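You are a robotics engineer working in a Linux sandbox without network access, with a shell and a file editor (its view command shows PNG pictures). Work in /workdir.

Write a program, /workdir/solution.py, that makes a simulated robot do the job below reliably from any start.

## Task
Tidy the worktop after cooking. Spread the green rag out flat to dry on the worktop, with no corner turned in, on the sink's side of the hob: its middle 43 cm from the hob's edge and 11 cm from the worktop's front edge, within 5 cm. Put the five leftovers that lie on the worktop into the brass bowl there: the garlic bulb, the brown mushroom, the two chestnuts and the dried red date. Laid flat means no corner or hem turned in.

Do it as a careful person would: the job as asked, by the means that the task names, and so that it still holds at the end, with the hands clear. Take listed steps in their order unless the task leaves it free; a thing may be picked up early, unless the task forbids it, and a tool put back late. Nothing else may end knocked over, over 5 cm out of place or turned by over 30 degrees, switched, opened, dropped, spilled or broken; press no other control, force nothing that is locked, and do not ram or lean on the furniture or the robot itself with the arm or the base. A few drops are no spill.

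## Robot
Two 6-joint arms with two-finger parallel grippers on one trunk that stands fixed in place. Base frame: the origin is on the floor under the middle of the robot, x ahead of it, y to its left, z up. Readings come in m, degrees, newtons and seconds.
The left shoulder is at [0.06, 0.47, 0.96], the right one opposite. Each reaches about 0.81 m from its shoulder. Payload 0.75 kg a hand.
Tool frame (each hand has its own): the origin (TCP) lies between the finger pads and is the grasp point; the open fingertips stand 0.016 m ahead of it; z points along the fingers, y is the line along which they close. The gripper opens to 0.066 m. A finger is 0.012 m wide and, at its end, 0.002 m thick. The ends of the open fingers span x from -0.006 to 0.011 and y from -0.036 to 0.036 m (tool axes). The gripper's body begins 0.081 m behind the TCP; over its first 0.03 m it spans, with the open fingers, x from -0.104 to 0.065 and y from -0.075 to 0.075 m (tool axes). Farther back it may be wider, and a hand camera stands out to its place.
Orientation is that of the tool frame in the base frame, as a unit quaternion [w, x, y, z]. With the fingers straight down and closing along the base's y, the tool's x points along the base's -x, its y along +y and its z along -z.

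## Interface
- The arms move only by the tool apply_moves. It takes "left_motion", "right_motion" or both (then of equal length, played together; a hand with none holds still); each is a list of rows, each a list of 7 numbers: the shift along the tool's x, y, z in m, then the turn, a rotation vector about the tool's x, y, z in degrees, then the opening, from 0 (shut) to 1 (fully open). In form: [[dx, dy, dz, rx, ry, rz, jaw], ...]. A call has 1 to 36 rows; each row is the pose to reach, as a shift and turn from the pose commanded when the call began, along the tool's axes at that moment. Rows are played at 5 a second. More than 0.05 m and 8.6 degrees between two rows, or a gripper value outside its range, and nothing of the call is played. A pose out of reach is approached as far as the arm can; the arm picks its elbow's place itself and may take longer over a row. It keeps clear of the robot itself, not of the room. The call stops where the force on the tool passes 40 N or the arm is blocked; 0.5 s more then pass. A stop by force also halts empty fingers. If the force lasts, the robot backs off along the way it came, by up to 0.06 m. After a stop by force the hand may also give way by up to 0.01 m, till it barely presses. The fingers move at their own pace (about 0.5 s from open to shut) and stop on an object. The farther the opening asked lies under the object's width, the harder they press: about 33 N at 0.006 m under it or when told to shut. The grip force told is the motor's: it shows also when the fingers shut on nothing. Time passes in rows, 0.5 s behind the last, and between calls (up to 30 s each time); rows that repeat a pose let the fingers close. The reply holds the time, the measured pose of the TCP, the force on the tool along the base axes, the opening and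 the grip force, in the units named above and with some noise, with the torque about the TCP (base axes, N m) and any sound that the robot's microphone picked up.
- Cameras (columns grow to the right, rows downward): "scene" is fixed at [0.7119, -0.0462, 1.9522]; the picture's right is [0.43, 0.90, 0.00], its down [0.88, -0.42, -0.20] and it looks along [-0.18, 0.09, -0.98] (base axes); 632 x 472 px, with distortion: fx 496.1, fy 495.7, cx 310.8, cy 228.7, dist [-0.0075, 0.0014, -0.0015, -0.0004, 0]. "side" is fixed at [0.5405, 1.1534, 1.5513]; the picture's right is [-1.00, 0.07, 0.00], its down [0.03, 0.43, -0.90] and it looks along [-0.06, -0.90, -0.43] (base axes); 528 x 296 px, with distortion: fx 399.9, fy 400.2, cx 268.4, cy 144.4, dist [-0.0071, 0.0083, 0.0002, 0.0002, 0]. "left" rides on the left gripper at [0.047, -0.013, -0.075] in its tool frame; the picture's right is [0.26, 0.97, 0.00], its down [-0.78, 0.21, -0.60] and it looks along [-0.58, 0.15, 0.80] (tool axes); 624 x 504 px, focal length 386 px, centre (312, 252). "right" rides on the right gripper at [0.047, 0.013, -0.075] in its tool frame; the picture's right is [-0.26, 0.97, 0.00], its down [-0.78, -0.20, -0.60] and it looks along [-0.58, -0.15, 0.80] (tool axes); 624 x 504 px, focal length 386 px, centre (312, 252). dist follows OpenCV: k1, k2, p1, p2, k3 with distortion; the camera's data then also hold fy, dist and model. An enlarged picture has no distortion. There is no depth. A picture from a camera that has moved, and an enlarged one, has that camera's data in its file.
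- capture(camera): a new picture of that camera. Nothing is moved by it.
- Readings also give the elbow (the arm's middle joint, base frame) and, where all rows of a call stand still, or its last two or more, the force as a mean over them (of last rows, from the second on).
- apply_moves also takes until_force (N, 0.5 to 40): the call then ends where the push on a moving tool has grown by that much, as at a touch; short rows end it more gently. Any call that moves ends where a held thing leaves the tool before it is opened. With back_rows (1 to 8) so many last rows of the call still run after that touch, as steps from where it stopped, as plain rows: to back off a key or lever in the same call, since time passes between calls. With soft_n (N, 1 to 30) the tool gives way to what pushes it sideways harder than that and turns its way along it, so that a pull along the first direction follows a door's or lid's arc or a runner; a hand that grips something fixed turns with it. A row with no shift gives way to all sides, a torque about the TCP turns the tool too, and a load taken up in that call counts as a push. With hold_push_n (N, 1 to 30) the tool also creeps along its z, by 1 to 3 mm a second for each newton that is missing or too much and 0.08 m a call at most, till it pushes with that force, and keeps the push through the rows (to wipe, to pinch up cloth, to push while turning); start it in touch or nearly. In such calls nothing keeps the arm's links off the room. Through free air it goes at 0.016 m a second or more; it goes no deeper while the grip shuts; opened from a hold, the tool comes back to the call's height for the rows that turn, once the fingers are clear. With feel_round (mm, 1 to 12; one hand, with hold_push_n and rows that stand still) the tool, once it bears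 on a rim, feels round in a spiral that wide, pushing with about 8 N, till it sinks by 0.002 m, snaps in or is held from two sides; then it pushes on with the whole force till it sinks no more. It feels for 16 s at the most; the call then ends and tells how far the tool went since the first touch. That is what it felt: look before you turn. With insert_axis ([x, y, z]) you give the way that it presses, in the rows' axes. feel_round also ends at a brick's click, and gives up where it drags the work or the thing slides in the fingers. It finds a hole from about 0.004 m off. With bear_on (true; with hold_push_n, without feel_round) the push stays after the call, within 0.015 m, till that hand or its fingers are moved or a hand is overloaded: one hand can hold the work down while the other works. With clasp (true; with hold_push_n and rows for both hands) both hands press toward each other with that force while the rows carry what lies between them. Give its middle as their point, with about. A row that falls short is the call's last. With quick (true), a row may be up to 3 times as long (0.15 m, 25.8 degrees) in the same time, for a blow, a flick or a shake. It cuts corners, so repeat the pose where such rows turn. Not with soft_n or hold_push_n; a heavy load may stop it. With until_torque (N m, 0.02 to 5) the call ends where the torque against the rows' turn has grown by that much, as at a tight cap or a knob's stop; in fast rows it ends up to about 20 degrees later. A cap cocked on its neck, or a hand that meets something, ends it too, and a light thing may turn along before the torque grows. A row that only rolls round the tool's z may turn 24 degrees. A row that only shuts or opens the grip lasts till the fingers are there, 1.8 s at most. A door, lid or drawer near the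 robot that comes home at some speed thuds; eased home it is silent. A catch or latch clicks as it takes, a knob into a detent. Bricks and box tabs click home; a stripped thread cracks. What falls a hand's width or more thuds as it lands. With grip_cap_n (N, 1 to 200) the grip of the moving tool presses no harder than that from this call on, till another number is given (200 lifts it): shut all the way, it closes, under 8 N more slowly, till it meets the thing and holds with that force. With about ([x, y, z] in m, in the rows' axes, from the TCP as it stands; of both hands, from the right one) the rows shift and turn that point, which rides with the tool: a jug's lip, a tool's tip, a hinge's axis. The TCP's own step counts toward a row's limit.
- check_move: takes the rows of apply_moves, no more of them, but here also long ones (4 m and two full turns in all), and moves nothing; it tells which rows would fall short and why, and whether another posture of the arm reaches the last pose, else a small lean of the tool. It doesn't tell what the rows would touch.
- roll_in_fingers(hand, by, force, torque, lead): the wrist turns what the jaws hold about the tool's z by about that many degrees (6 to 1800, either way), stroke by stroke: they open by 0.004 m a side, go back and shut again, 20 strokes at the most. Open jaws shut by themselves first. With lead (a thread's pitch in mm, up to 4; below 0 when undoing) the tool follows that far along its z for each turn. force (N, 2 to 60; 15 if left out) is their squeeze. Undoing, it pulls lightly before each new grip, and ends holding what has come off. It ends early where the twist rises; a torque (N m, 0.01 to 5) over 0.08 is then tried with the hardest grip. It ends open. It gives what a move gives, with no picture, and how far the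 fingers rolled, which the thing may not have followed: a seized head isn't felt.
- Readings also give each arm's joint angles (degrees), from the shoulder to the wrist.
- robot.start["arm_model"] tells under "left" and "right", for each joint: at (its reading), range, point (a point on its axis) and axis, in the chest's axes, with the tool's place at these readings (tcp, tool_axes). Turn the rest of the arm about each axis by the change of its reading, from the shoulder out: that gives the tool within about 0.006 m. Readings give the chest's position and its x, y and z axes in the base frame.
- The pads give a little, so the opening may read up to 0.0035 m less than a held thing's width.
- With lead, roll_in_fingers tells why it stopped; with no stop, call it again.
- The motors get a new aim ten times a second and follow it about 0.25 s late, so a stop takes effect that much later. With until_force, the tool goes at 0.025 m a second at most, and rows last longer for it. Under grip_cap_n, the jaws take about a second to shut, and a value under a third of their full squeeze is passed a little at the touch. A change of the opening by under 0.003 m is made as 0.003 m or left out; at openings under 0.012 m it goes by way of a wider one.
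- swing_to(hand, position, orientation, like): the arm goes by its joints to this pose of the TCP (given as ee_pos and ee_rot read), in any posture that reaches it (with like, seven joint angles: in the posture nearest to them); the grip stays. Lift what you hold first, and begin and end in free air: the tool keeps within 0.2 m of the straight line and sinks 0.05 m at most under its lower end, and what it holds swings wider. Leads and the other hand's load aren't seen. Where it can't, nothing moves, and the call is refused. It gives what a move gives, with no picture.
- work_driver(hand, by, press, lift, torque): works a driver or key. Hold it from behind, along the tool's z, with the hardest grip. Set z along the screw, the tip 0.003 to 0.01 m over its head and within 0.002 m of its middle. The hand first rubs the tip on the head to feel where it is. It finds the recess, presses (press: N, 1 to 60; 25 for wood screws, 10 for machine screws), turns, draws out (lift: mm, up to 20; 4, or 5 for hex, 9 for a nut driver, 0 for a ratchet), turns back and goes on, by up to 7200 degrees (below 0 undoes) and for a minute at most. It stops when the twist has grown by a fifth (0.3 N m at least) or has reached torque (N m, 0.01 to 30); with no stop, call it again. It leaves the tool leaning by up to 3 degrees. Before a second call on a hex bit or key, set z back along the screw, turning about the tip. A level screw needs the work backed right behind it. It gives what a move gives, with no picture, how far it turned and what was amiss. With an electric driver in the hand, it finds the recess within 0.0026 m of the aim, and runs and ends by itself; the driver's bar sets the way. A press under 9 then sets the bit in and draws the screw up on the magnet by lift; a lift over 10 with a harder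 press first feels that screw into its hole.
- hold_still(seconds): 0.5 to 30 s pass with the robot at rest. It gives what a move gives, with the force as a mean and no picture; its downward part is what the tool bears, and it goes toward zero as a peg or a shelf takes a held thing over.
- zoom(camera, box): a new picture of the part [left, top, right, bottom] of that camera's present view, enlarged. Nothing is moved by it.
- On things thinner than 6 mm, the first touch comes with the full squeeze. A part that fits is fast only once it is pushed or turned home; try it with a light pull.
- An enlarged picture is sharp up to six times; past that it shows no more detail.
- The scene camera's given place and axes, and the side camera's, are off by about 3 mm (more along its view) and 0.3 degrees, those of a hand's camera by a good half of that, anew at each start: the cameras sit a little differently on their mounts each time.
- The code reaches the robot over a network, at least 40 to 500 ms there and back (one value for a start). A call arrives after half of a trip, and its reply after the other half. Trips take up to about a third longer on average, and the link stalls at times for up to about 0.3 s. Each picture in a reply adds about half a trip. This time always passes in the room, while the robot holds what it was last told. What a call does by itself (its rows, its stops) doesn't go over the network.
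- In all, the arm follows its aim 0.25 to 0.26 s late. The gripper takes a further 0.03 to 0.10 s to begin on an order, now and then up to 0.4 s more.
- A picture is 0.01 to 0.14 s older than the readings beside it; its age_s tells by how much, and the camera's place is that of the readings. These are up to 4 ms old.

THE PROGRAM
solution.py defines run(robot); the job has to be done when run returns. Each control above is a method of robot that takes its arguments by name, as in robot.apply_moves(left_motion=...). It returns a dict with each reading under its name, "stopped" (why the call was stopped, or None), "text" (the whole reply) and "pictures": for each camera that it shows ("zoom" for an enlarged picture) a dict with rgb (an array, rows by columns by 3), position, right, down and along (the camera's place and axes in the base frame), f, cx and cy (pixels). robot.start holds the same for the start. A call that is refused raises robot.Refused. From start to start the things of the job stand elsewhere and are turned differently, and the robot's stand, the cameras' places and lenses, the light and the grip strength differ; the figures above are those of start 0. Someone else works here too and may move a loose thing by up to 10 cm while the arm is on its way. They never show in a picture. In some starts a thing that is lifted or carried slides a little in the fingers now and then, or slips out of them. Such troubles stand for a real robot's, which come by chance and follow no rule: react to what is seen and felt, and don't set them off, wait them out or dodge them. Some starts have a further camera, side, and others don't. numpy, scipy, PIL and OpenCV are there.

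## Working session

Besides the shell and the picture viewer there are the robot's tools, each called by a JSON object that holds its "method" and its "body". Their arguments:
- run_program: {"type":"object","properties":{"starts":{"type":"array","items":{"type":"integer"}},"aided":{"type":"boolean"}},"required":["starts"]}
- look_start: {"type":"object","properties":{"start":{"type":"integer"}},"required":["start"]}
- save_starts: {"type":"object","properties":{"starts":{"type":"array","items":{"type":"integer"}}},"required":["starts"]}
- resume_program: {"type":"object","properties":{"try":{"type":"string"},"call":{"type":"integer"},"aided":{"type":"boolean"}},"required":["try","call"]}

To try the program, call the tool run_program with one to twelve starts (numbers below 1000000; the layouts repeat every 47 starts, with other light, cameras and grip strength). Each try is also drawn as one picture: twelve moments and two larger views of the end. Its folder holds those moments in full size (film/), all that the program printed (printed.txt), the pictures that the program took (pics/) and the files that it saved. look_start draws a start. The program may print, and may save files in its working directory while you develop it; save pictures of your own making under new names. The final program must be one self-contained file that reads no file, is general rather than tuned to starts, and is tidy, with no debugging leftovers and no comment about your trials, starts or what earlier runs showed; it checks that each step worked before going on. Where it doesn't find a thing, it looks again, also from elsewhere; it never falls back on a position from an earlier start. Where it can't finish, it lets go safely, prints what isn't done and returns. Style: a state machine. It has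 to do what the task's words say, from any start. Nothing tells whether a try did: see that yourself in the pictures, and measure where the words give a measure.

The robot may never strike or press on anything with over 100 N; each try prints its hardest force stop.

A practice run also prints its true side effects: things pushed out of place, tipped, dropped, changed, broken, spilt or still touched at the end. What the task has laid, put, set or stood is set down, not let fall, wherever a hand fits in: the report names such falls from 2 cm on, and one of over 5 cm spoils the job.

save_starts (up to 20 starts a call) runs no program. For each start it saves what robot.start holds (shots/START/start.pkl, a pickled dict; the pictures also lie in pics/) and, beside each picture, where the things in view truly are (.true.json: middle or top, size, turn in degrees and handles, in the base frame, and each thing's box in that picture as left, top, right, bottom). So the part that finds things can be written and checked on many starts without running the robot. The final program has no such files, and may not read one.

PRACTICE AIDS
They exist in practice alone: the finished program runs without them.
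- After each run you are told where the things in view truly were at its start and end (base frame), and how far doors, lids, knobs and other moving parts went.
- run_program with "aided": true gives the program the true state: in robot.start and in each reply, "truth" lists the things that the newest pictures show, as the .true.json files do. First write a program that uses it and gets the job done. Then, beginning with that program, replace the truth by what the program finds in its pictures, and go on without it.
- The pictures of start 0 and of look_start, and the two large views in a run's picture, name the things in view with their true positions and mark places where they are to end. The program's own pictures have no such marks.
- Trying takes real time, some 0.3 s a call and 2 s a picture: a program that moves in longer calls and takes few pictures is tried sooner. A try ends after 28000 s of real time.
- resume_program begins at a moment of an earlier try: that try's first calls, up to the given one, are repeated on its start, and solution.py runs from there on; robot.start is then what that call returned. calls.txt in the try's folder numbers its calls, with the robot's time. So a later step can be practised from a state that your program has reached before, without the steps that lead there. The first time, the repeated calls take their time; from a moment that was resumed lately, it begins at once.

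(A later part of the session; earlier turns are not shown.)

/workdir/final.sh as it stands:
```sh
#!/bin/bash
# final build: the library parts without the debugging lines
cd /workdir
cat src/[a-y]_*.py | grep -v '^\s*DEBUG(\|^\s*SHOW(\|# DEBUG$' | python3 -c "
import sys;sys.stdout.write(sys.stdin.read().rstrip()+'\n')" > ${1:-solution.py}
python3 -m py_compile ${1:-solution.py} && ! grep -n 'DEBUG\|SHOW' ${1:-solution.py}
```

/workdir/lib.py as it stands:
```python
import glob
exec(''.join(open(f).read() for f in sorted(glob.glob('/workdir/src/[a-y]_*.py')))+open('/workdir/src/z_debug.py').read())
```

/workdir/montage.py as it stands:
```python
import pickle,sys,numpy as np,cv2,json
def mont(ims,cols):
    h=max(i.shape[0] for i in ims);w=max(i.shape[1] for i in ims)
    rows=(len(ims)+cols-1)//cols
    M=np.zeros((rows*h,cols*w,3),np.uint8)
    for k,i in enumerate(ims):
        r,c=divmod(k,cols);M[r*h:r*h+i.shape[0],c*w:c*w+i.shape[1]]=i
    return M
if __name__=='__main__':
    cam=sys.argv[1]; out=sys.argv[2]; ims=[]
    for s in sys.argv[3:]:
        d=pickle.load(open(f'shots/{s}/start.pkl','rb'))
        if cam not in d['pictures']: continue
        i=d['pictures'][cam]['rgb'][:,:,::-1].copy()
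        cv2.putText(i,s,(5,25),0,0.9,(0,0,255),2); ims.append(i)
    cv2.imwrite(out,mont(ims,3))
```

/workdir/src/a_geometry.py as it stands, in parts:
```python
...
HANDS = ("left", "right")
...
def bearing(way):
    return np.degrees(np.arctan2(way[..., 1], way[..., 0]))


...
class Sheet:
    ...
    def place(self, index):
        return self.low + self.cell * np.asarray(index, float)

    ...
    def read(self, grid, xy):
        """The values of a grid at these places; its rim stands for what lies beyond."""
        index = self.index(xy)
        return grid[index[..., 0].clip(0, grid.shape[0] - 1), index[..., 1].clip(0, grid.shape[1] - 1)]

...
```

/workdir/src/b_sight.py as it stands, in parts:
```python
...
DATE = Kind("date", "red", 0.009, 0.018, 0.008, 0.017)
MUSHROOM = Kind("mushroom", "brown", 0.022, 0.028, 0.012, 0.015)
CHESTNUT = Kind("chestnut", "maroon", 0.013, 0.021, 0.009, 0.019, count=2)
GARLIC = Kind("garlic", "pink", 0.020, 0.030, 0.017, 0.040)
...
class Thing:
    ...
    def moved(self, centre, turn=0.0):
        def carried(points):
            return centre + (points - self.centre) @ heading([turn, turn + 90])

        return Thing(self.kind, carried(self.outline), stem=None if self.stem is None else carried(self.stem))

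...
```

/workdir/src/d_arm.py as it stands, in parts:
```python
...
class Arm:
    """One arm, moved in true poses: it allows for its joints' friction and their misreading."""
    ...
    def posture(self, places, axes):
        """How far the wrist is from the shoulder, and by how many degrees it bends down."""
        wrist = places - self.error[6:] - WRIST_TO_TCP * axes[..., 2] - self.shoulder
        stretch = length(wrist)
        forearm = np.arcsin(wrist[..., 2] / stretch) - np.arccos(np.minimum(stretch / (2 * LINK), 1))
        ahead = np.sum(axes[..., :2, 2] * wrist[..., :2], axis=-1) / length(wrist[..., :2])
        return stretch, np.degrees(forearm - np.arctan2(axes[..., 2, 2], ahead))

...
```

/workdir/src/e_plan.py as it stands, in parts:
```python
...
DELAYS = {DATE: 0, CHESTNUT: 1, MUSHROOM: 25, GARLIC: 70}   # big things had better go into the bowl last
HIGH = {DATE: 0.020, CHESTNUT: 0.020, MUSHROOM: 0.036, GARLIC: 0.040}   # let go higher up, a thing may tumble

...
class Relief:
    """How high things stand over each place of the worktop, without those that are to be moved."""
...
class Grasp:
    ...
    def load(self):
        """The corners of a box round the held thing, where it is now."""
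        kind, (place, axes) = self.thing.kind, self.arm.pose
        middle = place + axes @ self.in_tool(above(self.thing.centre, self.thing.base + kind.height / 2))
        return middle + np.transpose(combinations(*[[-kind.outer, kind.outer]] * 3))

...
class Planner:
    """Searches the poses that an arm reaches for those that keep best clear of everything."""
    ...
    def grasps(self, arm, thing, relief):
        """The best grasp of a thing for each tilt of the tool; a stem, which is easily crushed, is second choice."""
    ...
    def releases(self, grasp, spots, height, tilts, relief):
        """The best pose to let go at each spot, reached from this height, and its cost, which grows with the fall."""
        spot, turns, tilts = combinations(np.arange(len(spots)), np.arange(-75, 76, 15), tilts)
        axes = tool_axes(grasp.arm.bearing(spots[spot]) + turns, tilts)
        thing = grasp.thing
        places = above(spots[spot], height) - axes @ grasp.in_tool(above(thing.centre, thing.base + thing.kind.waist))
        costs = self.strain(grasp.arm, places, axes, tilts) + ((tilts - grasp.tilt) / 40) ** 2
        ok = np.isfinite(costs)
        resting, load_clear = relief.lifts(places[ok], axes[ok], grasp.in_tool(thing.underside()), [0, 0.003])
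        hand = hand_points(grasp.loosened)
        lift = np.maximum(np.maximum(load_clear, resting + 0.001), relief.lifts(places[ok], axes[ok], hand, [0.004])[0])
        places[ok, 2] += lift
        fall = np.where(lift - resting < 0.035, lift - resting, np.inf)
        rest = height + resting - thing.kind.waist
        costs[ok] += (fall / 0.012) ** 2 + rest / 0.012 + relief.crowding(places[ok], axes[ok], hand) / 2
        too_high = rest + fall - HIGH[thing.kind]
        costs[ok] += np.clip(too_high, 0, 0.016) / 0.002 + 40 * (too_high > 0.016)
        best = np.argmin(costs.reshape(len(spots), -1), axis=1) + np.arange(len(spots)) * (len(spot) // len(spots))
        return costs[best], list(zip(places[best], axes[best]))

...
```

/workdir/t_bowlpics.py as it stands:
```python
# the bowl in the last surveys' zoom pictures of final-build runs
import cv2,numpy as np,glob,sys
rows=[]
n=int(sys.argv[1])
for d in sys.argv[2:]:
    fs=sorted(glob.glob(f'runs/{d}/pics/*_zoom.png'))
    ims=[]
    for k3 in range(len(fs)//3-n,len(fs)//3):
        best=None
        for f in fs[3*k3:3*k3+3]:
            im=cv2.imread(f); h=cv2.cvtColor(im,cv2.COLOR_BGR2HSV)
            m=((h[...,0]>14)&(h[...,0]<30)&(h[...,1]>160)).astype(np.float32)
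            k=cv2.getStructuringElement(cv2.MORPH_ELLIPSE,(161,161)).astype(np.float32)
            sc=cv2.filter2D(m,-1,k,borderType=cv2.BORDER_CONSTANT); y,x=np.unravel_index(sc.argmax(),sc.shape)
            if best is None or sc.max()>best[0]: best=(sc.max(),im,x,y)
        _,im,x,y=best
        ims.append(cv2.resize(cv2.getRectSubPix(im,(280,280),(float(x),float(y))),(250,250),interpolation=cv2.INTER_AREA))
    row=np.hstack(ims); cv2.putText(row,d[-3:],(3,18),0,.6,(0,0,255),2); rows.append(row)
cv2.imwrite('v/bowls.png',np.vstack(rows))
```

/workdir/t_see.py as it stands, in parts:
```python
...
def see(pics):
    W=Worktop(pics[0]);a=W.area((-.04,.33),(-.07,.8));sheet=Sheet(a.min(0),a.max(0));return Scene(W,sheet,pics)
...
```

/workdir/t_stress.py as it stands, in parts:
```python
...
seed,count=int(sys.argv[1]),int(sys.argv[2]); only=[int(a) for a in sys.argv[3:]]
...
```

View /workdir/v/hand.png

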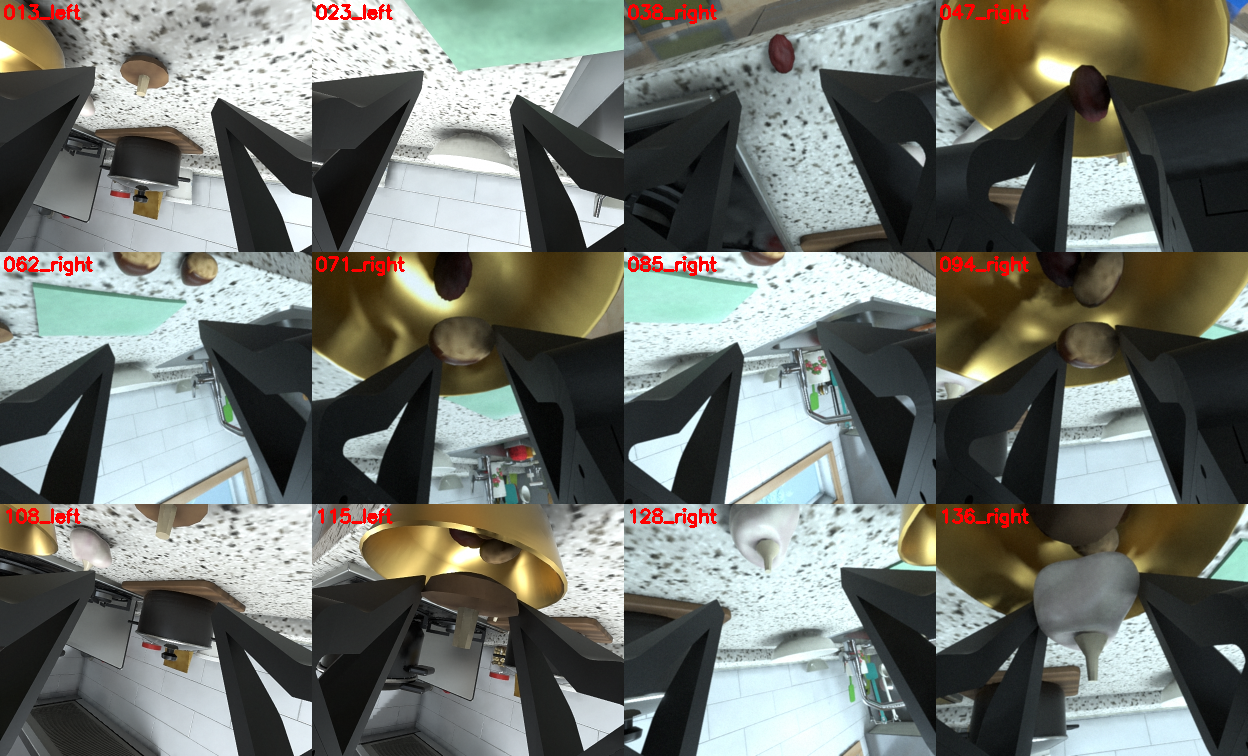

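```bash
cd /workdir && rm -rf src_bak4 && cp -r src src_bak4 && python3 - <<'EOF'
p='src/e_plan.py'; s=open(p).read()
old="HIGH = {DATE: 0.020, CHESTNUT: 0.020, MUSHROOM: 0.036, GARLIC: 0.040}"
assert s.count(old)==1
s=s.replace(old,"HIGH = {DATE: 0.026, CHESTNUT: 0.026, MUSHROOM: 0.034, GARLIC: 0.040}")
old="np.clip(too_high, 0, 0.016) / 0.002 + 40 * (too_high > 0.016)"
assert s.count(old)==1
s=s.replace(old,"np.clip(too_high, 0, 0.01) / 0.002 + 40 * (too_high > 0.01)")
open(p,'w').write(s)
EOF
cat t_stress.py | cut -c1-220 | head -40
(timeout 570 python3 t_plan.py $(seq 0 2 46) > v/plan_a.txt 2>&1 &  timeout 570 python3 t_plan.py $(seq 1 2 45) > v/plan_b.txt 2>&1; wait); cat v/plan_a.txt v/plan_b.txt | sort -n > v/plan_new2.txt; wc -l v/plan_new2.txt; f(){ sed -e 's/ s-\?[0-9]*//g' -e 's/rag [^|]*|/rag |/' -e 's/ @\[[^]]*\]//g' | cut -c1-200; }; grep -E "[dc]:[lr]B t[0-9]+ s-?[0-9]+ c[0-9]+ h(3[4-9]|[4-9][0-9])|m:[lr]S?B t[0-9]+ s-?[0-9]+ c[0-9]+ h(4[4-9]|[5-9][0-9])|h[5-9][0-9]|STUCK|NO|S[Bw]" v/plan_new2.txt | f; for v in old new new2; do echo $v relays $(grep -o ':[lr]w' v/plan_$v.txt | wc -l) stems $(grep -o ':[lr]S' v/plan_$v.txt | wc -l); done
```

```text
from lib import *
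import lib,json,sys,time,types
from t_see import see
lib.DEBUG=lambda *a:None
seed,count=int(sys.argv[1]),int(sys.argv[2]); only=[int(a) for a in sys.argv[3:]]
def gap(a,b):
    if cv2.pointPolygonTest(np.float32(b.outline),tuple(map(float,a.centre)),False)>0: return -1
    return min(-cv2.pointPolygonTest(np.float32(b.outline),tuple(map(float,p)),True) for p in traced(a.outline,24))
for trial in only or range(seed,seed+count):
    rng=np.random.default_rng(trial);s=rng.integers(47)
    d=pickle.load(open(f'shots/{s}/start.pkl','rb'));sc=see([d['pictures']['scene']]);sc.gathered=[];sc.heap=sc.heap[:0]
    if len(sc.loose)<5: continue
    arms=[Arm(types.SimpleNamespace(start=d),h) for h in HANDS];o=[];victim=(sc.loose+[sc.rag,sc.bowl])[rng.choice(7,p=[.08,.42,.12,.12,.2,.03,.03])];note=''
    def disturb(th):
        global victim,note
        if th is not victim: return False
        victim=None
        for _ in range(200):
            n=th.moved(th.centre+rng.uniform(.07,.1)*heading(rng.uniform(0,360)));m=sc.worktop.measured(n.outline)
            if m[:,0].min()>-.004-.02*(th.kind is BOWL) and m[:,1].min()>.006 and m[:,1].max()<.745 and all(gap(n,t)>.007 and gap(t,n)>.007 for t in sc.things if t is not th):
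                note=f'{th.kind.name}->{(sc.worktop.measured(n.centre)*1000).round().astype(int)} d{min(a.distance(n.centre) for a in arms):.3f}'
                if th.kind is RAG: sc.rag=n
                elif th.kind is BOWL: sc.bowl=n
                else: sc.loose[sc.loose.index(th)]=n
                return True
    def do(T):
        g=T.grasp;th=g.thing
        if disturb(th) or T.into_bowl and disturb(sc.bowl): return
        c=T.release[0]+T.release[1]@g.in_tool(above(th.centre,th.kind.waist))
        o.append(f"{th.kind.name[:1]}:{g.arm.hand[0]}{'S'*int(g.width<.015)}{'B' if T.into_bowl else 'w'}{g.cost:.0f}")
        n=th.moved(c[:2],bearing(T.release[1][:,1])-90-g.yaw);sc.loose.remove(th)
        if T.into_bowl:
            n.base=max(.006,c[2]-TOP-th.kind.waist-.008);o[-1]+=f'h{(c[2]-TOP-th.kind.waist)*1000:.0f}'
            if th.kind in (MUSHROOM,GARLIC): n.base=.018;sc.gathered.append(n)
            else: sc.heap=np.vstack([sc.heap,sc.sheet.xy[sc.sheet.filled(n.outline)]])
        else: sc.loose.append(n)
    bad=''
    for k in range(16):
        P=Planner(sc,arms,[]);T=None
        if length(sc.rag.centre-sc.worktop.place(.11,.43))>.015 and 'rag' not in o:
47 v/plan_new2.txt
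17 [0.   0.05] 31s m:lw t32 c18 | rag | d:rB t0 c4 h15 | c:rB t50 c11 h25 | m:lB t20 c14 h42 | c:lw t12 c21 | c:rB t48 c16 h34 | g:rB t8 c9 h47
18 [0.   0.05] 35s m:lw t32 c16 | rag | d:rB t0 c4 h12 | c:rB t54 c13 h24 | m:lB t20 c13 h37 | c:lw t20 c20 | c:rB t44 c15 h36 | g:rw t16 c12 | g:rB t28 c10 h46
40 [0.01 0.06] 32s m:lw t28 c18 | rag | d:rB t0 c4 h16 | c:rB t54 c35 h21 | m:rB t50 c13 h35 | c:lw t20 c23 | c:rB t50 c19 h35 | g:rB t16 c9 h46
43 [-0.  0.] 14s rag | d:rB t0 c3 h10 | c:rB t44 c6 h25 | c:rB t54 c11 h28 | m:rSB t44 c20 h34 | g:rB t4 c5 h41
old relays 53 stems 1
new relays 59 stems 1
new2 relays 59 stems 1
```

```bash
cd /workdir && sed -n 40,60p t_stress.py | cut -c1-200; (timeout 560 python3 t_stress.py 9000 24 > v/st_a.txt 2>&1 & timeout 560 python3 t_stress.py 9100 24 > v/st_b.txt 2>&1; wait); cat v/st_a.txt v/st_b.txt > v/st.txt; wc -l v/st.txt; head -2 v/st.txt | cut -c1-200; echo; grep -E "[dc]:[lr]B[0-9]+h(3[7-9]|[4-9][0-9])|m:[lr]S?B[0-9]+h(4[5-9]|[5-9][0-9])|h5[1-9]|h[6-9][0-9]|[A-Z]{4,}|Error" v/st.txt | cut -c1-200; echo max steps; awk '{n=gsub(/:[lr]/,"");print n}' v/st.txt | sort -n | uniq -c
```

```text
        if length(sc.rag.centre-sc.worktop.place(.11,.43))>.015 and 'rag' not in o:
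            S=P.next_slide()
            if S:
                B=P.in_the_way(S.laid)
                if not B:
                    if not disturb(sc.rag): sc.rag=S.laid;o.append('rag')
                    continue
                T=P.set_aside(B[0],P.swept(S.laid))
            if T is None: bad+=' ORDER' if S else ' NOSLIDE'
        if not sc.loose: break
        T=T or P.next_transfer()
        if T is None: bad+=' STUCK';break
        do(T)
    else: bad+=' LOOP'
    print(trial,s,(sc.worktop.corner-[.473,-.342]).round(2),note,' '.join(o),bad and '!!'+bad,flush=True)
    if only:
        for th in sc.loose:
            R=Relief(sc,without=[th]);P=Planner(sc,arms,[])
            print('  ',th.kind.name,th.centre.round(3),'bowl',sc.bowl.centre.round(3),[(a.hand,a.distance(th.centre).round(3),[(int(g.tilt),round(g.cost,1)) for g in P.grasps(a,th,R)]) for a in arms],
47 v/st.txt
9001 11 [ 0. -0.] garlic->[49 87] d0.510 m:lw2 rag d:rB1h11 c:rB5h20 c:rB5h20 m:rB3h28 g:rB0h36 
9002 25 [ 0.05 -0.  ] mushroom->[107 474] d0.666 m:lw2 rag d:rB1h15 c:rB7h17 c:lw2 c:rB10h20 m:rB4h34 g:rB2h38 

9108 15 [ 0.01 -0.04] mushroom->[159 308] d0.701 rag d:rB1h10 c:rB3h19 c:rB3h21 g:rB0h26 !! STUCK
max steps
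      1 4
      3 5
     25 6
     17 7
      1 8
```

```bash
cd /workdir && timeout 200 python3 t_stress.py 0 0 9108 2>&1 | cut -c1-300; mv src src_new && cp -r src_bak3 src && timeout 200 python3 t_stress.py 0 0 9108 2>&1 | cut -c1-300; rm -rf src && mv src_new src; grep -n "^HIGH" src/e_plan.py
```

```text
9108 15 [ 0.01 -0.04] mushroom->[159 308] d0.701 rag d:rB1h10 c:rB3h19 c:rB3h21 g:rB0h26 !! STUCK
   mushroom [ 0.64  -0.076] bowl [ 0.522 -0.162] [('left', np.float64(0.797), []), ('right', np.float64(0.701), [])] [False, False]
9108 15 [ 0.01 -0.04] mushroom->[159 308] d0.701 rag d:rB1h10 c:rB3h27 c:rB3h26 g:rB0h26 !! STUCK
   mushroom [ 0.64  -0.076] bowl [ 0.522 -0.162] [('left', np.float64(0.797), []), ('right', np.float64(0.701), [])] [False, False]
22:HIGH = {DATE: 0.026, CHESTNUT: 0.026, MUSHROOM: 0.034, GARLIC: 0.040}   # let go higher up, a thing may tumble
```

```bash
cd /workdir && sed -n 58,70p t_stress.py | cut -c1-200; cat > t_behind.py <<'EOF'
# a mushroom at places behind the bowl: which can be grasped?
from lib import *
import lib,types
from t_see import see
d=pickle.load(open('shots/15/start.pkl','rb'));sc=see([d['pictures']['scene']]);sc.gathered=[];sc.heap=sc.heap[:0]
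arms=[Arm(types.SimpleNamespace(start=d),h) for h in HANDS]
m=[t for t in sc.loose if t.kind is MUSHROOM][0]; print('stem seen',m.stem is not None)
m.stem=m.centre
sc.loose=[]; sc.rag=sc.rag.moved(sc.worktop.place(.11,.43))
for x in np.arange(.61,.69,.012):
    row=[]
    for y in np.arange(-.14,-.02,.012):
        n=m.moved(np.array([x,y]));sc.loose=[n];R=Relief(sc,without=[n]);P=Planner(sc,arms,[])
        g=[g for a in arms for g in P.grasps(a,n,R)]
        b=min(g,key=lambda g:g.cost,default=None)
        row.append('  --' if b is None else f"{b.cost:3.0f}{'S' if b.width<.015 else ' '}")
    print(f'{x:.3f}',' '.join(row),flush=True)
EOF
timeout 500 python3 t_behind.py 2>&1 | tail -12
```

```text
            print('  ',th.kind.name,th.centre.round(3),'bowl',sc.bowl.centre.round(3),[(a.hand,a.distance(th.centre).round(3),[(int(g.tilt),round(g.cost,1)) for g in P.grasps(a,th,R)]) for a in arms],
stem seen True
0.610   --  38S  20S  15S   7    6   14S  16S  15S   6 
0.622  15S  15S   6    5    7   14S  16S  37S  19S  16S
0.634   4    5   13S  13S  14S  17S  40S  39S  17S   6 
0.646  13S  13S  14S  16S   --   --   --  15S   7    7 
0.658  15S  16S  17S  39S   --   --  30   18S  17S   7 
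0.670  14S  16S  37S  40S  15S  18S  30   26S   7   17S
0.682   5    5    6    6    8   18S   7    9   17S  20S
```

```bash
cd /workdir && cat > t_behind2.py <<'EOF'
from lib import *
import lib,types
from t_see import see
lib.MOST_COST=45
d=pickle.load(open('shots/15/start.pkl','rb'));sc=see([d['pictures']['scene']]);sc.gathered=[];sc.heap=sc.heap[:0]
arms=[Arm(types.SimpleNamespace(start=d),h) for h in HANDS]
m=[t for t in sc.loose if t.kind is MUSHROOM][0]; m.stem=m.centre
sc.loose=[]; sc.rag=sc.rag.moved(sc.worktop.place(.11,.43))
for x,y in [(.61,-.14),(.64,-.076),(.646,-.092),(.646,-.08),(.646,-.068),(.658,-.092),(.658,-.08),(.652,-.086)]:
    n=m.moved(np.array([x,y]));sc.loose=[n];R=Relief(sc,without=[n]);P=Planner(sc,arms,[])
    g=sorted([g for a in arms for g in P.grasps(a,n,R)],key=lambda g:g.cost)[:3]
    print(x,y,[f"{b.arm.hand[0]} t{b.tilt} yaw{b.yaw-b.arm.bearing(n.centre):.0f} s{b.arm.posture(*b.pose)[0]:.3f} c{b.cost:.0f}{'S' if b.width<.015 else ''}" for b in g],flush=True)
EOF
timeout 500 python3 t_behind2.py 2>&1 | tail -12 | cut -c1-200
```

```text
0.61 -0.14 []
0.64 -0.076 []
0.646 -0.092 []
0.646 -0.08 []
0.646 -0.068 []
0.658 -0.092 []
0.658 -0.08 ['r t40 yaw-0 s0.596 c61S']
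0.652 -0.086 []
```

```bash
cd /workdir && ./final.sh; awk 'length>120{print FNR": "length}' solution.py; diff final_v4.py solution.py; cp solution.py final_v5.py
```

```text
832c832
< HIGH = {DATE: 0.020, CHESTNUT: 0.020, MUSHROOM: 0.036, GARLIC: 0.040}   # let go higher up, a thing may tumble
---
> HIGH = {DATE: 0.026, CHESTNUT: 0.026, MUSHROOM: 0.034, GARLIC: 0.040}   # let go higher up, a thing may tumble
1042c1042
<         costs[ok] += np.clip(too_high, 0, 0.016) / 0.002 + 40 * (too_high > 0.016)
---
>         costs[ok] += np.clip(too_high, 0, 0.01) / 0.002 + 40 * (too_high > 0.01)
```

{"method": "run_program", "body": {"starts": [869]}}

```text
start 869: the program ran to its end; ended at 278 s after 160 calls; force stops 0; side effects: none; picture: runs/068_start869/film.png
truly, at the start (base frame, m): green rag middle [0.56, 0.299, 0.881], its own corners [[0.495, 0.359, 0.881], [0.528, 0.216, 0.881], [0.625, 0.239, 0.881], [0.591, 0.381, 0.881]], 100% lying open; worktop top [0.64, -0.1, 0.88], turned -90.0 degrees; dried jujube middle [0.485, -0.275, 0.888], turned -90.0 degrees; brass bowl middle [0.515, -0.114, 0.908], turned -90.0 degrees; garlic bulb middle [0.637, -0.165, 0.898], turned 72.0 degrees; shiitake mushroom middle [0.561, 0.021, 0.897], turned 119.0 degrees; chestnut middle [0.485, 0.075, 0.89], turned -90.0 degrees; chestnut middle [0.485, 0.13, 0.89], turned -90.0 degrees
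truly, at the end (base frame, m): green rag middle [0.586, 0.09, 0.881], its own corners [[0.537, 0.164, 0.881], [0.535, 0.016, 0.881], [0.634, 0.016, 0.881], [0.635, 0.162, 0.881]], 100% lying open; worktop top [0.64, -0.1, 0.88], turned -90.0 degrees; dried jujube middle [0.527, -0.13, 0.892], turned -80.0 degrees; brass bowl middle [0.515, -0.114, 0.908], turned -90.0 degrees; garlic bulb middle [0.511, -0.135, 0.914], turned 80.0 degrees; shiitake mushroom middle [0.514, -0.091, 0.917], turned 114.0 degrees; chestnut middle [0.511, -0.107, 0.894], turned -43.0 degrees; chestnut middle [0.536, -0.108, 0.895], turned -108.0 degrees
truly, parts that move: top kitchen drawer slides from 0 (shut) to 400 (open) mm: 0 at the start, 0 to 0 on the way, 0 at the end; tap lever turns from 0 (shut) to 55 (open) degrees: 0 at the start, 0 to 0 on the way, 0 at the end
The rag is laid out and the leftovers are in the bowl.
```

{"method": "run_program", "body": {"starts": [897,901,905,909,913,917,921,925,929,933,937,941]}}

```text
start 897: the program ran to its end; ended at 267 s after 158 calls; force stops 0; side effects: none; picture: runs/069_start897/film.png
truly, at the start (base frame, m): green rag middle [0.56, 0.249, 0.881], its own corners [[0.495, 0.309, 0.881], [0.528, 0.166, 0.881], [0.625, 0.189, 0.881], [0.591, 0.331, 0.881]], 100% lying open; worktop top [0.64, -0.15, 0.88], turned -90.0 degrees; dried jujube middle [0.485, -0.325, 0.888], turned -90.0 degrees; brass bowl middle [0.515, -0.164, 0.908], turned -90.0 degrees; garlic bulb middle [0.589, -0.318, 0.898], turned -10.0 degrees; shiitake mushroom middle [0.558, 0.026, 0.897], turned -84.0 degrees; chestnut middle [0.485, 0.025, 0.89], turned -90.0 degrees; chestnut middle [0.485, 0.08, 0.89],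 turned -90.0 degrees
truly, at the end (base frame, m): green rag middle [0.585, 0.044, 0.881], its own corners [[0.534, 0.116, 0.881], [0.537, -0.032, 0.881], [0.636, -0.027, 0.881], [0.631, 0.118, 0.881]], 100% lying open; worktop top [0.64, -0.15, 0.88], turned -90.0 degrees; dried jujube middle [0.513, -0.166, 0.892], turned -53.0 degrees; brass bowl middle [0.515, -0.164, 0.908], turned -90.0 degrees; garlic bulb middle [0.501, -0.18, 0.917], turned 55.0 degrees; shiitake mushroom middle [0.522, -0.145, 0.915], turned -102.0 degrees; chestnut middle [0.489, -0.156, 0.897], turned -115.0 degrees; chestnut middle [0.534, -0.175, 0.895], turned -152.0 degrees
truly, parts that move: top kitchen drawer slides from 0 (shut) to 400 (open) mm: 0 at the start, 0 to 0 on the way, 0 at the end; tap lever turns from 0 (shut) to 55 (open) degrees: 0 at the start, 0 to 0 on the way, 0 at the end
The rag is laid out and the leftovers are in the bowl.

start 901: the program ran to its end; ended at 234 s after 156 calls; force stops 0; side effects: none; picture: runs/069_start901/film.png
truly, at the start (base frame, m): green rag middle [0.56, 0.299, 0.881], its own corners [[0.495, 0.359, 0.881], [0.528, 0.216, 0.881], [0.625, 0.24, 0.881], [0.591, 0.381, 0.881]], 100% lying open; worktop top [0.64, -0.1, 0.88], turned -90.0 degrees; dried jujube middle [0.485, -0.275, 0.888], turned -90.0 degrees; brass bowl middle [0.515, -0.114, 0.908], turned -90.0 degrees; garlic bulb middle [0.57, -0.231, 0.898], turned -177.0 degrees; shiitake mushroom middle [0.618, 0.031, 0.897], turned 33.0 degrees; chestnut middle [0.485, 0.075, 0.89], turned -90.0 degrees; chestnut middle [0.485, 0.13, 0.89], turned -90.0 degrees
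truly, at the end (base frame, m): green rag middle [0.586, 0.091, 0.881], its own corners [[0.535, 0.163, 0.881], [0.537, 0.016, 0.881], [0.636, 0.019, 0.881], [0.633, 0.165, 0.881]], 100% lying open; worktop top [0.64, -0.1, 0.88], turned -90.0 degrees; dried jujube middle [0.516, -0.113, 0.892], turned -52.0 degrees; brass bowl middle [0.515, -0.114, 0.908], turned -90.0 degrees; garlic bulb middle [0.491, -0.129, 0.917], turned 165.0 degrees; shiitake mushroom middle [0.531, -0.098, 0.915], turned 80.0 degrees; chestnut middle [0.489, -0.11, 0.895], turned -92.0 degrees; chestnut middle [0.52, -0.135, 0.896], turned -136.0 degrees
truly, parts that move: top kitchen drawer slides from 0 (shut) to 400 (open) mm: 0 at the start, 0 to 0 on the way, 0 at the end; middle kitchen drawer slides from 0 (shut) to 400 (open) mm: 0 at the start, 0 to 0 on the way, 0 at the end; tap lever turns from 0 (shut) to 55 (open) degrees: 0 at the start, 0 to 0 on the way, 0 at the end
The rag is laid out and the leftovers are in the bowl.

start 905: the program ran to its end; ended at 211 s after 144 calls; force stops 0; side effects: none; picture: runs/069_start905/film.png
truly, at the start (base frame, m): green rag middle [0.56, 0.199, 0.881], its own corners [[0.495, 0.259, 0.881], [0.528, 0.116, 0.881], [0.625, 0.139, 0.881], [0.591, 0.281, 0.881]], 100% lying open; worktop top [0.64, -0.2, 0.88], turned -90.0 degrees; dried jujube middle [0.485, -0.375, 0.888], turned -90.0 degrees; brass bowl middle [0.515, -0.214, 0.908], turned -90.0 degrees; garlic bulb middle [0.548, -0.341, 0.898], turned 174.0 degrees; shiitake mushroom middle [0.603, -0.038, 0.897], turned -95.0 degrees; chestnut middle [0.485, -0.025, 0.89], turned -90.0 degrees; chestnut middle [0.485, 0.03, 0.89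], turned -90.0 degrees
truly, at the end (base frame, m): green rag middle [0.578, 0.001, 0.881], its own corners [[0.509, 0.056, 0.881], [0.554, -0.085, 0.881], [0.648, -0.053, 0.881], [0.602, 0.085, 0.881]], 100% lying open; worktop top [0.64, -0.2, 0.88], turned -90.0 degrees; dried jujube middle [0.513, -0.209, 0.892], turned -48.0 degrees; brass bowl middle [0.515, -0.214, 0.908], turned -90.0 degrees; garlic bulb middle [0.511, -0.234, 0.911], turned 2.0 degrees; shiitake mushroom middle [0.517, -0.191, 0.918], turned -47.0 degrees; chestnut middle [0.493, -0.205, 0.9], turned -106.0 degrees; chestnut middle [0.536, -0.215, 0.895], turned -128.0 degrees
truly, parts that move: top kitchen drawer slides from 0 (shut) to 400 (open) mm: 0 at the start, 0 to 0 on the way, 0 at the end; tap lever turns from 0 (shut) to 55 (open) degrees: 0 at the start, 0 to 0 on the way, 0 at the end
The mushroom isn't where it was.
The rag is laid out and the leftovers are in the bowl.

start 909: the program ran to its end; ended at 288 s after 170 calls; force stops 0; side effects: none; picture: runs/069_start909/film.png
truly, at the start (base frame, m): green rag middle [0.56, 0.349, 0.881], its own corners [[0.495, 0.409, 0.881], [0.528, 0.266, 0.881], [0.625, 0.29, 0.881], [0.591, 0.431, 0.881]], 100% lying open; worktop top [0.64, -0.05, 0.88], turned -90.0 degrees; dried jujube middle [0.485, -0.225, 0.888], turned -90.0 degrees; brass bowl middle [0.515, -0.064, 0.908], turned -90.0 degrees; garlic bulb middle [0.638, -0.162, 0.898], turned 126.0 degrees; shiitake mushroom middle [0.564, 0.122, 0.897], turned 0.0 degrees; chestnut middle [0.485, 0.125, 0.89], turned -90.0 degrees; chestnut middle [0.485, 0.18, 0.89], turned -90.0 degrees
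truly, at the end (base frame, m): green rag middle [0.585, 0.141, 0.881], its own corners [[0.534, 0.213, 0.881], [0.538, 0.065, 0.881], [0.637, 0.069, 0.881], [0.632, 0.215, 0.881]], 100% lying open; worktop top [0.64, -0.05, 0.88], turned -90.0 degrees; dried jujube middle [0.513, -0.042, 0.892], turned -75.0 degrees; brass bowl middle [0.515, -0.063, 0.908], turned -90.0 degrees; garlic bulb middle [0.5, -0.08, 0.921], turned 128.0 degrees; shiitake mushroom middle [0.528, -0.066, 0.906], turned 54.0 degrees; chestnut middle [0.489, -0.071, 0.895], turned -75.0 degrees; chestnut middle [0.497, -0.043, 0.905], turned -129.0 degrees
truly, parts that move: top kitchen drawer slides from 0 (shut) to 400 (open) mm: 0 at the start, 0 to 0 on the way, 0 at the end; tap lever turns from 0 (shut) to 55 (open) degrees: 0 at the start, 0 to 0 on the way, 0 at the end
The fingers don't get down round the mushroom.
The rag is laid out and the leftovers are in the bowl.

start 913: the program ran to its end; ended at 201 s after 137 calls; force stops 0; side effects: none; picture: runs/069_start913/film.png
truly, at the start (base frame, m): green rag middle [0.56, 0.299, 0.881], its own corners [[0.495, 0.359, 0.881], [0.528, 0.216, 0.881], [0.625, 0.24, 0.881], [0.591, 0.381, 0.881]], 100% lying open; worktop top [0.64, -0.1, 0.88], turned -90.0 degrees; dried jujube middle [0.485, -0.275, 0.888], turned -90.0 degrees; brass bowl middle [0.515, -0.114, 0.908], turned -90.0 degrees; garlic bulb middle [0.55, -0.277, 0.898], turned -102.0 degrees; shiitake mushroom middle [0.605, 0.076, 0.897], turned -132.0 degrees; chestnut middle [0.485, 0.075, 0.89], turned -90.0 degrees; chestnut middle [0.485, 0.13, 0.89], turned -90.0 degrees
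truly, at the end (base frame, m): green rag middle [0.583, 0.088, 0.881], its own corners [[0.53, 0.159, 0.881], [0.536, 0.013, 0.881], [0.635, 0.016, 0.881], [0.628, 0.163, 0.881]], 100% lying open; worktop top [0.64, -0.1, 0.88], turned -90.0 degrees; dried jujube middle [0.509, -0.132, 0.892], turned -76.0 degrees; brass bowl middle [0.515, -0.114, 0.908], turned -90.0 degrees; garlic bulb middle [0.504, -0.133, 0.921], turned -62.0 degrees; shiitake mushroom middle [0.526, -0.094, 0.921], turned -97.0 degrees; chestnut middle [0.516, -0.097, 0.894], turned -73.0 degrees; chestnut middle [0.535, -0.117, 0.895], turned -134.0 degrees
truly, parts that move: top kitchen drawer slides from 0 (shut) to 400 (open) mm: 0 at the start, 0 to 0 on the way, 0 at the end; tap lever turns from 0 (shut) to 55 (open) degrees: 0 at the start, 0 to 0 on the way, 0 at the end
The rag is laid out and the leftovers are in the bowl.

start 917: the program ran to its end; ended at 234 s after 149 calls; force stops 0; side effects: none; picture: runs/069_start917/film.png
truly, at the start (base frame, m): green rag middle [0.56, 0.249, 0.881], its own corners [[0.495, 0.309, 0.881], [0.528, 0.166, 0.881], [0.625, 0.19, 0.881], [0.591, 0.331, 0.881]], 100% lying open; worktop top [0.64, -0.15, 0.88], turned -90.0 degrees; dried jujube middle [0.485, -0.325, 0.888], turned -90.0 degrees; brass bowl middle [0.515, -0.164, 0.908], turned -90.0 degrees; garlic bulb middle [0.596, -0.281, 0.898], turned 16.0 degrees; shiitake mushroom middle [0.555, -0.034, 0.897], turned 25.0 degrees; chestnut middle [0.485, 0.025, 0.89], turned -90.0 degrees; chestnut middle [0.485, 0.08, 0.89], turned -90.0 degrees
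truly, at the end (base frame, m): green rag middle [0.586, 0.042, 0.881], its own corners [[0.536, 0.115, 0.881], [0.537, -0.033, 0.881], [0.636, -0.031, 0.881], [0.635, 0.115, 0.881]], 100% lying open; worktop top [0.64, -0.15, 0.88], turned -90.0 degrees; dried jujube middle [0.514, -0.165, 0.892], turned -60.0 degrees; brass bowl middle [0.515, -0.164, 0.908], turned -90.0 degrees; garlic bulb middle [0.497, -0.182, 0.927], turned 63.0 degrees; shiitake mushroom middle [0.529, -0.149, 0.913], turned -11.0 degrees; chestnut middle [0.512, -0.191, 0.896], turned -6.0 degrees; chestnut middle [0.493, -0.162, 0.9], turned -36.0 degrees
truly, parts that move: top kitchen drawer slides from 0 (shut) to 400 (open) mm: 0 at the start, 0 to 0 on the way, 0 at the end; tap lever turns from 0 (shut) to 55 (open) degrees: 0 at the start, 0 to 0 on the way, 0 at the end
The fingers haven't closed on the chestnut.
The rag is laid out and the leftovers are in the bowl.

start 921: the program ran to its end; ended at 279 s after 149 calls; force stops 0; side effects: none; picture: runs/069_start921/film.png
truly, at the start (base frame, m): green rag middle [0.56, 0.299, 0.881], its own corners [[0.495, 0.359, 0.881], [0.528, 0.216, 0.881], [0.625, 0.24, 0.881], [0.591, 0.381, 0.881]], 100% lying open; worktop top [0.64, -0.1, 0.88], turned -90.0 degrees; dried jujube middle [0.485, -0.275, 0.888], turned -90.0 degrees; brass bowl middle [0.515, -0.114, 0.908], turned -90.0 degrees; garlic bulb middle [0.576, -0.256, 0.898], turned -14.0 degrees; shiitake mushroom middle [0.523, 0.011, 0.897], turned -163.0 degrees; chestnut middle [0.485, 0.075, 0.89], turned -90.0 degrees; chestnut middle [0.485, 0.13, 0.89], turned -90.0 degrees
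truly, at the end (base frame, m): green rag middle [0.587, 0.086, 0.881], its own corners [[0.537, 0.159, 0.881], [0.538, 0.011, 0.881], [0.637, 0.013, 0.881], [0.635, 0.16, 0.881]], 100% lying open; worktop top [0.64, -0.1, 0.88], turned -90.0 degrees; dried jujube middle [0.52, -0.134, 0.892], turned -50.0 degrees; brass bowl middle [0.515, -0.114, 0.908], turned -90.0 degrees; garlic bulb middle [0.496, -0.133, 0.923], turned -45.0 degrees; shiitake mushroom middle [0.536, -0.114, 0.914], turned -171.0 degrees; chestnut middle [0.522, -0.095, 0.894], turned -60.0 degrees; chestnut middle [0.502, -0.123, 0.899], turned -90.0 degrees
truly, parts that move: top kitchen drawer slides from 0 (shut) to 400 (open) mm: 0 at the start, 0 to 0 on the way, 0 at the end; middle kitchen drawer slides from 0 (shut) to 400 (open) mm: 0 at the start, 0 to 0 on the way, 0 at the end; tap lever turns from 0 (shut) to 55 (open) degrees: 0 at the start, 0 to 0 on the way, 0 at the end
The mushroom isn't where it was.
The rag is laid out and the leftovers are in the bowl.

start 925: the program ran to its end; ended at 267 s after 173 calls; force stops 0; side effects: none; picture: runs/069_start925/film.png
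truly, at the start (base frame, m): green rag middle [0.56, 0.199, 0.881], its own corners [[0.495, 0.259, 0.881], [0.528, 0.116, 0.881], [0.625, 0.14, 0.881], [0.591, 0.281, 0.881]], 100% lying open; worktop top [0.64, -0.2, 0.88], turned -90.0 degrees; dried jujube middle [0.485, -0.375, 0.888], turned -90.0 degrees; brass bowl middle [0.515, -0.214, 0.908], turned -90.0 degrees; garlic bulb middle [0.629, -0.275, 0.898], turned 20.0 degrees; shiitake mushroom middle [0.584, -0.041, 0.897], turned 65.0 degrees; chestnut middle [0.485, -0.025, 0.89], turned -90.0 degrees; chestnut middle [0.485, 0.03, 0.89], turned -90.0 degrees
truly, at the end (base frame, m): green rag middle [0.578, -0.009, 0.881], its own corners [[0.507, 0.044, 0.881], [0.555, -0.096, 0.881], [0.649, -0.063, 0.881], [0.6, 0.076, 0.881]], 100% lying open; worktop top [0.64, -0.2, 0.88], turned -90.0 degrees; dried jujube middle [0.521, -0.204, 0.892], turned -78.0 degrees; brass bowl middle [0.515, -0.214, 0.908], turned -90.0 degrees; garlic bulb middle [0.499, -0.232, 0.921], turned -10.0 degrees; shiitake mushroom middle [0.531, -0.198, 0.918], turned 65.0 degrees; chestnut middle [0.497, -0.202, 0.9], turned -130.0 degrees; chestnut middle [0.506, -0.224, 0.894], turned -65.0 degrees
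truly, parts that move: top kitchen drawer slides from 0 (shut) to 400 (open) mm: 0 at the start, 0 to 0 on the way, 0 at the end; tap lever turns from 0 (shut) to 55 (open) degrees: 0 at the start, 0 to 0 on the way, 0 at the end
The rag is laid out and the leftovers are in the bowl.

start 929: the program ran to its end; ended at 253 s after 156 calls; force stops 0; side effects: none; picture: runs/069_start929/film.png
truly, at the start (base frame, m): green rag middle [0.61, 0.299, 0.881], its own corners [[0.545, 0.359, 0.881], [0.578, 0.216, 0.881], [0.675, 0.24, 0.881], [0.641, 0.381, 0.881]], 100% lying open; worktop top [0.69, -0.1, 0.88], turned -90.0 degrees; dried jujube middle [0.535, -0.275, 0.888], turned -90.0 degrees; brass bowl middle [0.565, -0.114, 0.908], turned -90.0 degrees; garlic bulb middle [0.616, -0.277, 0.898], turned 155.0 degrees; shiitake mushroom middle [0.574, 0.002, 0.897], turned 108.0 degrees; chestnut middle [0.535, 0.075, 0.89], turned -90.0 degrees; chestnut middle [0.535, 0.13, 0.89], turned -90.0 degrees
truly, at the end (base frame, m): green rag middle [0.635, 0.093, 0.881], its own corners [[0.583, 0.166, 0.881], [0.588, 0.017, 0.881], [0.687, 0.022, 0.881], [0.681, 0.168, 0.881]], 100% lying open; worktop top [0.69, -0.1, 0.88], turned -90.0 degrees; dried jujube middle [0.544, -0.11, 0.892], turned -20.0 degrees; brass bowl middle [0.565, -0.114, 0.908], turned -90.0 degrees; garlic bulb middle [0.59, -0.099, 0.93], turned -151.0 degrees; shiitake mushroom middle [0.564, -0.128, 0.907], turned 173.0 degrees; chestnut middle [0.57, -0.097, 0.894], turned -94.0 degrees; chestnut middle [0.58, -0.086, 0.907], turned -76.0 degrees
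truly, parts that move: top kitchen drawer slides from 0 (shut) to 400 (open) mm: 0 at the start, 0 to 0 on the way, 0 at the end; tap lever turns from 0 (shut) to 55 (open) degrees: 0 at the start, 0 to 0 on the way, 0 at the end
The rag is laid out and the leftovers are in the bowl.

start 933: the program ran to its end; ended at 265 s after 168 calls; force stops 0; side effects: none; picture: runs/069_start933/film.png
truly, at the start (base frame, m): green rag middle [0.56, 0.349, 0.881], its own corners [[0.495, 0.409, 0.881], [0.528, 0.266, 0.881], [0.625, 0.29, 0.881], [0.591, 0.431, 0.881]], 100% lying open; worktop top [0.64, -0.05, 0.88], turned -90.0 degrees; dried jujube middle [0.485, -0.225, 0.888], turned -90.0 degrees; brass bowl middle [0.515, -0.064, 0.908], turned -90.0 degrees; garlic bulb middle [0.575, -0.215, 0.898], turned 107.0 degrees; shiitake mushroom middle [0.597, 0.129, 0.897], turned -73.0 degrees; chestnut middle [0.485, 0.125, 0.89], turned -90.0 degrees; chestnut middle [0.485, 0.18, 0.89], turned -90.0 degrees
truly, at the end (base frame, m): green rag middle [0.587, 0.14, 0.881], its own corners [[0.533, 0.211, 0.881], [0.541, 0.064, 0.881], [0.639, 0.069, 0.881], [0.631, 0.215, 0.881]], 100% lying open; worktop top [0.64, -0.05, 0.88], turned -90.0 degrees; dried jujube middle [0.499, -0.078, 0.892], turned -141.0 degrees; brass bowl middle [0.515, -0.064, 0.908], turned -90.0 degrees; garlic bulb middle [0.544, -0.061, 0.933], turned 70.0 degrees; shiitake mushroom middle [0.499, -0.051, 0.914], turned -63.0 degrees; chestnut middle [0.526, -0.06, 0.894], turned -92.0 degrees; chestnut middle [0.541, -0.072, 0.902], turned -157.0 degrees
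truly, parts that move: top kitchen drawer slides from 0 (shut) to 400 (open) mm: 0 at the start, 0 to 0 on the way, 0 at the end; tap lever turns from 0 (shut) to 55 (open) degrees: 0 at the start, 0 to 0 on the way, 0 at the end
The fingers haven't closed on the date.
The rag is laid out and the leftovers are in the bowl.

start 937: the program ran to its end; ended at 265 s after 137 calls; force stops 0; side effects: none; picture: runs/069_start937/film.png
truly, at the start (base frame, m): green rag middle [0.56, 0.299, 0.881], its own corners [[0.495, 0.359, 0.881], [0.528, 0.216, 0.881], [0.625, 0.239, 0.881], [0.591, 0.381, 0.881]], 100% lying open; worktop top [0.64, -0.1, 0.88], turned -90.0 degrees; dried jujube middle [0.485, -0.275, 0.888], turned -90.0 degrees; brass bowl middle [0.515, -0.114, 0.908], turned -90.0 degrees; garlic bulb middle [0.562, -0.281, 0.898], turned 30.0 degrees; shiitake mushroom middle [0.562, 0.088, 0.897], turned -70.0 degrees; chestnut middle [0.485, 0.075, 0.89], turned -90.0 degrees; chestnut middle [0.485, 0.13, 0.89], turned -90.0 degrees
truly, at the end (base frame, m): green rag middle [0.584, 0.09, 0.881], its own corners [[0.533, 0.163, 0.881], [0.535, 0.016, 0.881], [0.634, 0.017, 0.881], [0.631, 0.164, 0.881]], 100% lying open; worktop top [0.64, -0.1, 0.88], turned -90.0 degrees; dried jujube middle [0.526, -0.132, 0.892], turned -79.0 degrees; brass bowl middle [0.515, -0.114, 0.908], turned -90.0 degrees; garlic bulb middle [0.498, -0.131, 0.912], turned 150.0 degrees; shiitake mushroom middle [0.532, -0.097, 0.92], turned -42.0 degrees; chestnut middle [0.525, -0.102, 0.894], turned -48.0 degrees; chestnut middle [0.493, -0.102, 0.896], turned -76.0 degrees
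truly, parts that move: top kitchen drawer slides from 0 (shut) to 400 (open) mm: 0 at the start, 0 to 0 on the way, 0 at the end; tap lever turns from 0 (shut) to 55 (open) degrees: 0 at the start, 0 to 0 on the way, 0 at the end
The rag is laid out and the leftovers are in the bowl.

start 941: the program ran to its end; ended at 228 s after 136 calls; force stops 0; side effects: none; picture: runs/069_start941/film.png
truly, at the start (base frame, m): green rag middle [0.56, 0.299, 0.881], its own corners [[0.495, 0.359, 0.881], [0.528, 0.216, 0.881], [0.625, 0.239, 0.881], [0.591, 0.381, 0.881]], 100% lying open; worktop top [0.64, -0.1, 0.88], turned -90.0 degrees; dried jujube middle [0.485, -0.275, 0.888], turned -90.0 degrees; brass bowl middle [0.515, -0.114, 0.908], turned -90.0 degrees; garlic bulb middle [0.572, -0.224, 0.898], turned -169.0 degrees; shiitake mushroom middle [0.538, 0.001, 0.897], turned -56.0 degrees; chestnut middle [0.485, 0.075, 0.89], turned -90.0 degrees; chestnut middle [0.485, 0.13, 0.89], turned -90.0 degrees
truly, at the end (base frame, m): green rag middle [0.586, 0.089, 0.881], its own corners [[0.537, 0.163, 0.881], [0.537, 0.016, 0.881], [0.636, 0.016, 0.881], [0.635, 0.162, 0.881]], 100% lying open; worktop top [0.64, -0.1, 0.88], turned -90.0 degrees; dried jujube middle [0.512, -0.13, 0.892], turned -61.0 degrees; brass bowl middle [0.515, -0.114, 0.908], turned -90.0 degrees; garlic bulb middle [0.491, -0.117, 0.911], turned 135.0 degrees; shiitake mushroom middle [0.531, -0.095, 0.924], turned -1.0 degrees; chestnut middle [0.516, -0.097, 0.894], turned -68.0 degrees; chestnut middle [0.536, -0.117, 0.895], turned -124.0 degrees
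truly, parts that move: top kitchen drawer slides from 0 (shut) to 400 (open) mm: 0 at the start, 0 to 0 on the way, 0 at the end; tap lever turns from 0 (shut) to 55 (open) degrees: 0 at the start, 0 to 0 on the way, 0 at the end
The rag is laid out and the leftovers are in the bowl.
```

```bash
cd /workdir && cmp solution.py runs/069_start941/solution.py && echo "same file as tried"; python3 t_bowlpics.py 2 069_start933 069_start929; python3 - <<'EOF'
import numpy as np,cv2
ends={869:(.586,.09,0,0),897:(.585,.044,0,-.05),901:(.586,.091,0,0),905:(.578,.001,0,-.1),909:(.585,.141,0,.05),913:(.583,.088,0,0),917:(.586,.042,0,-.05),921:(.587,.086,0,0),925:(.578,-.009,0,-.1),929:(.635,.093,.05,0),933:(.587,.14,0,.05),937:(.584,.09,0,0),941:(.586,.089,0,0)}
print({k:round(1000*np.hypot(x-.583-dx,y-.088-dy)) for k,(x,y,dx,dy) in ends.items()})
a=cv2.imread('v/bowls.png'); b=cv2.imread('runs/069_start933/film.png')[600:]
b=cv2.resize(b,None,fx=.7,fy=.7,interpolation=cv2.INTER_AREA); a=cv2.resize(a,(b.shape[0],b.shape[0]),interpolation=cv2.INTER_AREA)
cv2.imwrite('v/last.png',np.hstack([a,b]))
EOF
```

```text
same file as tried
{869: 4, 897: 6, 901: 4, 905: 14, 909: 4, 913: 0, 917: 5, 921: 4, 925: 6, 929: 5, 933: 4, 937: 2, 941: 3}
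```

View /workdir/v/last.png

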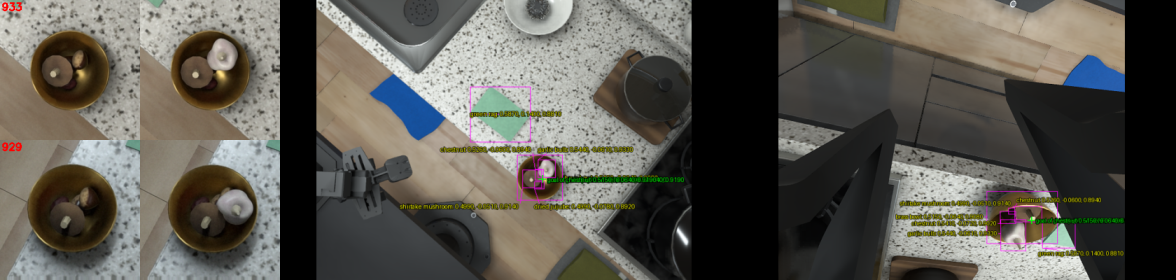

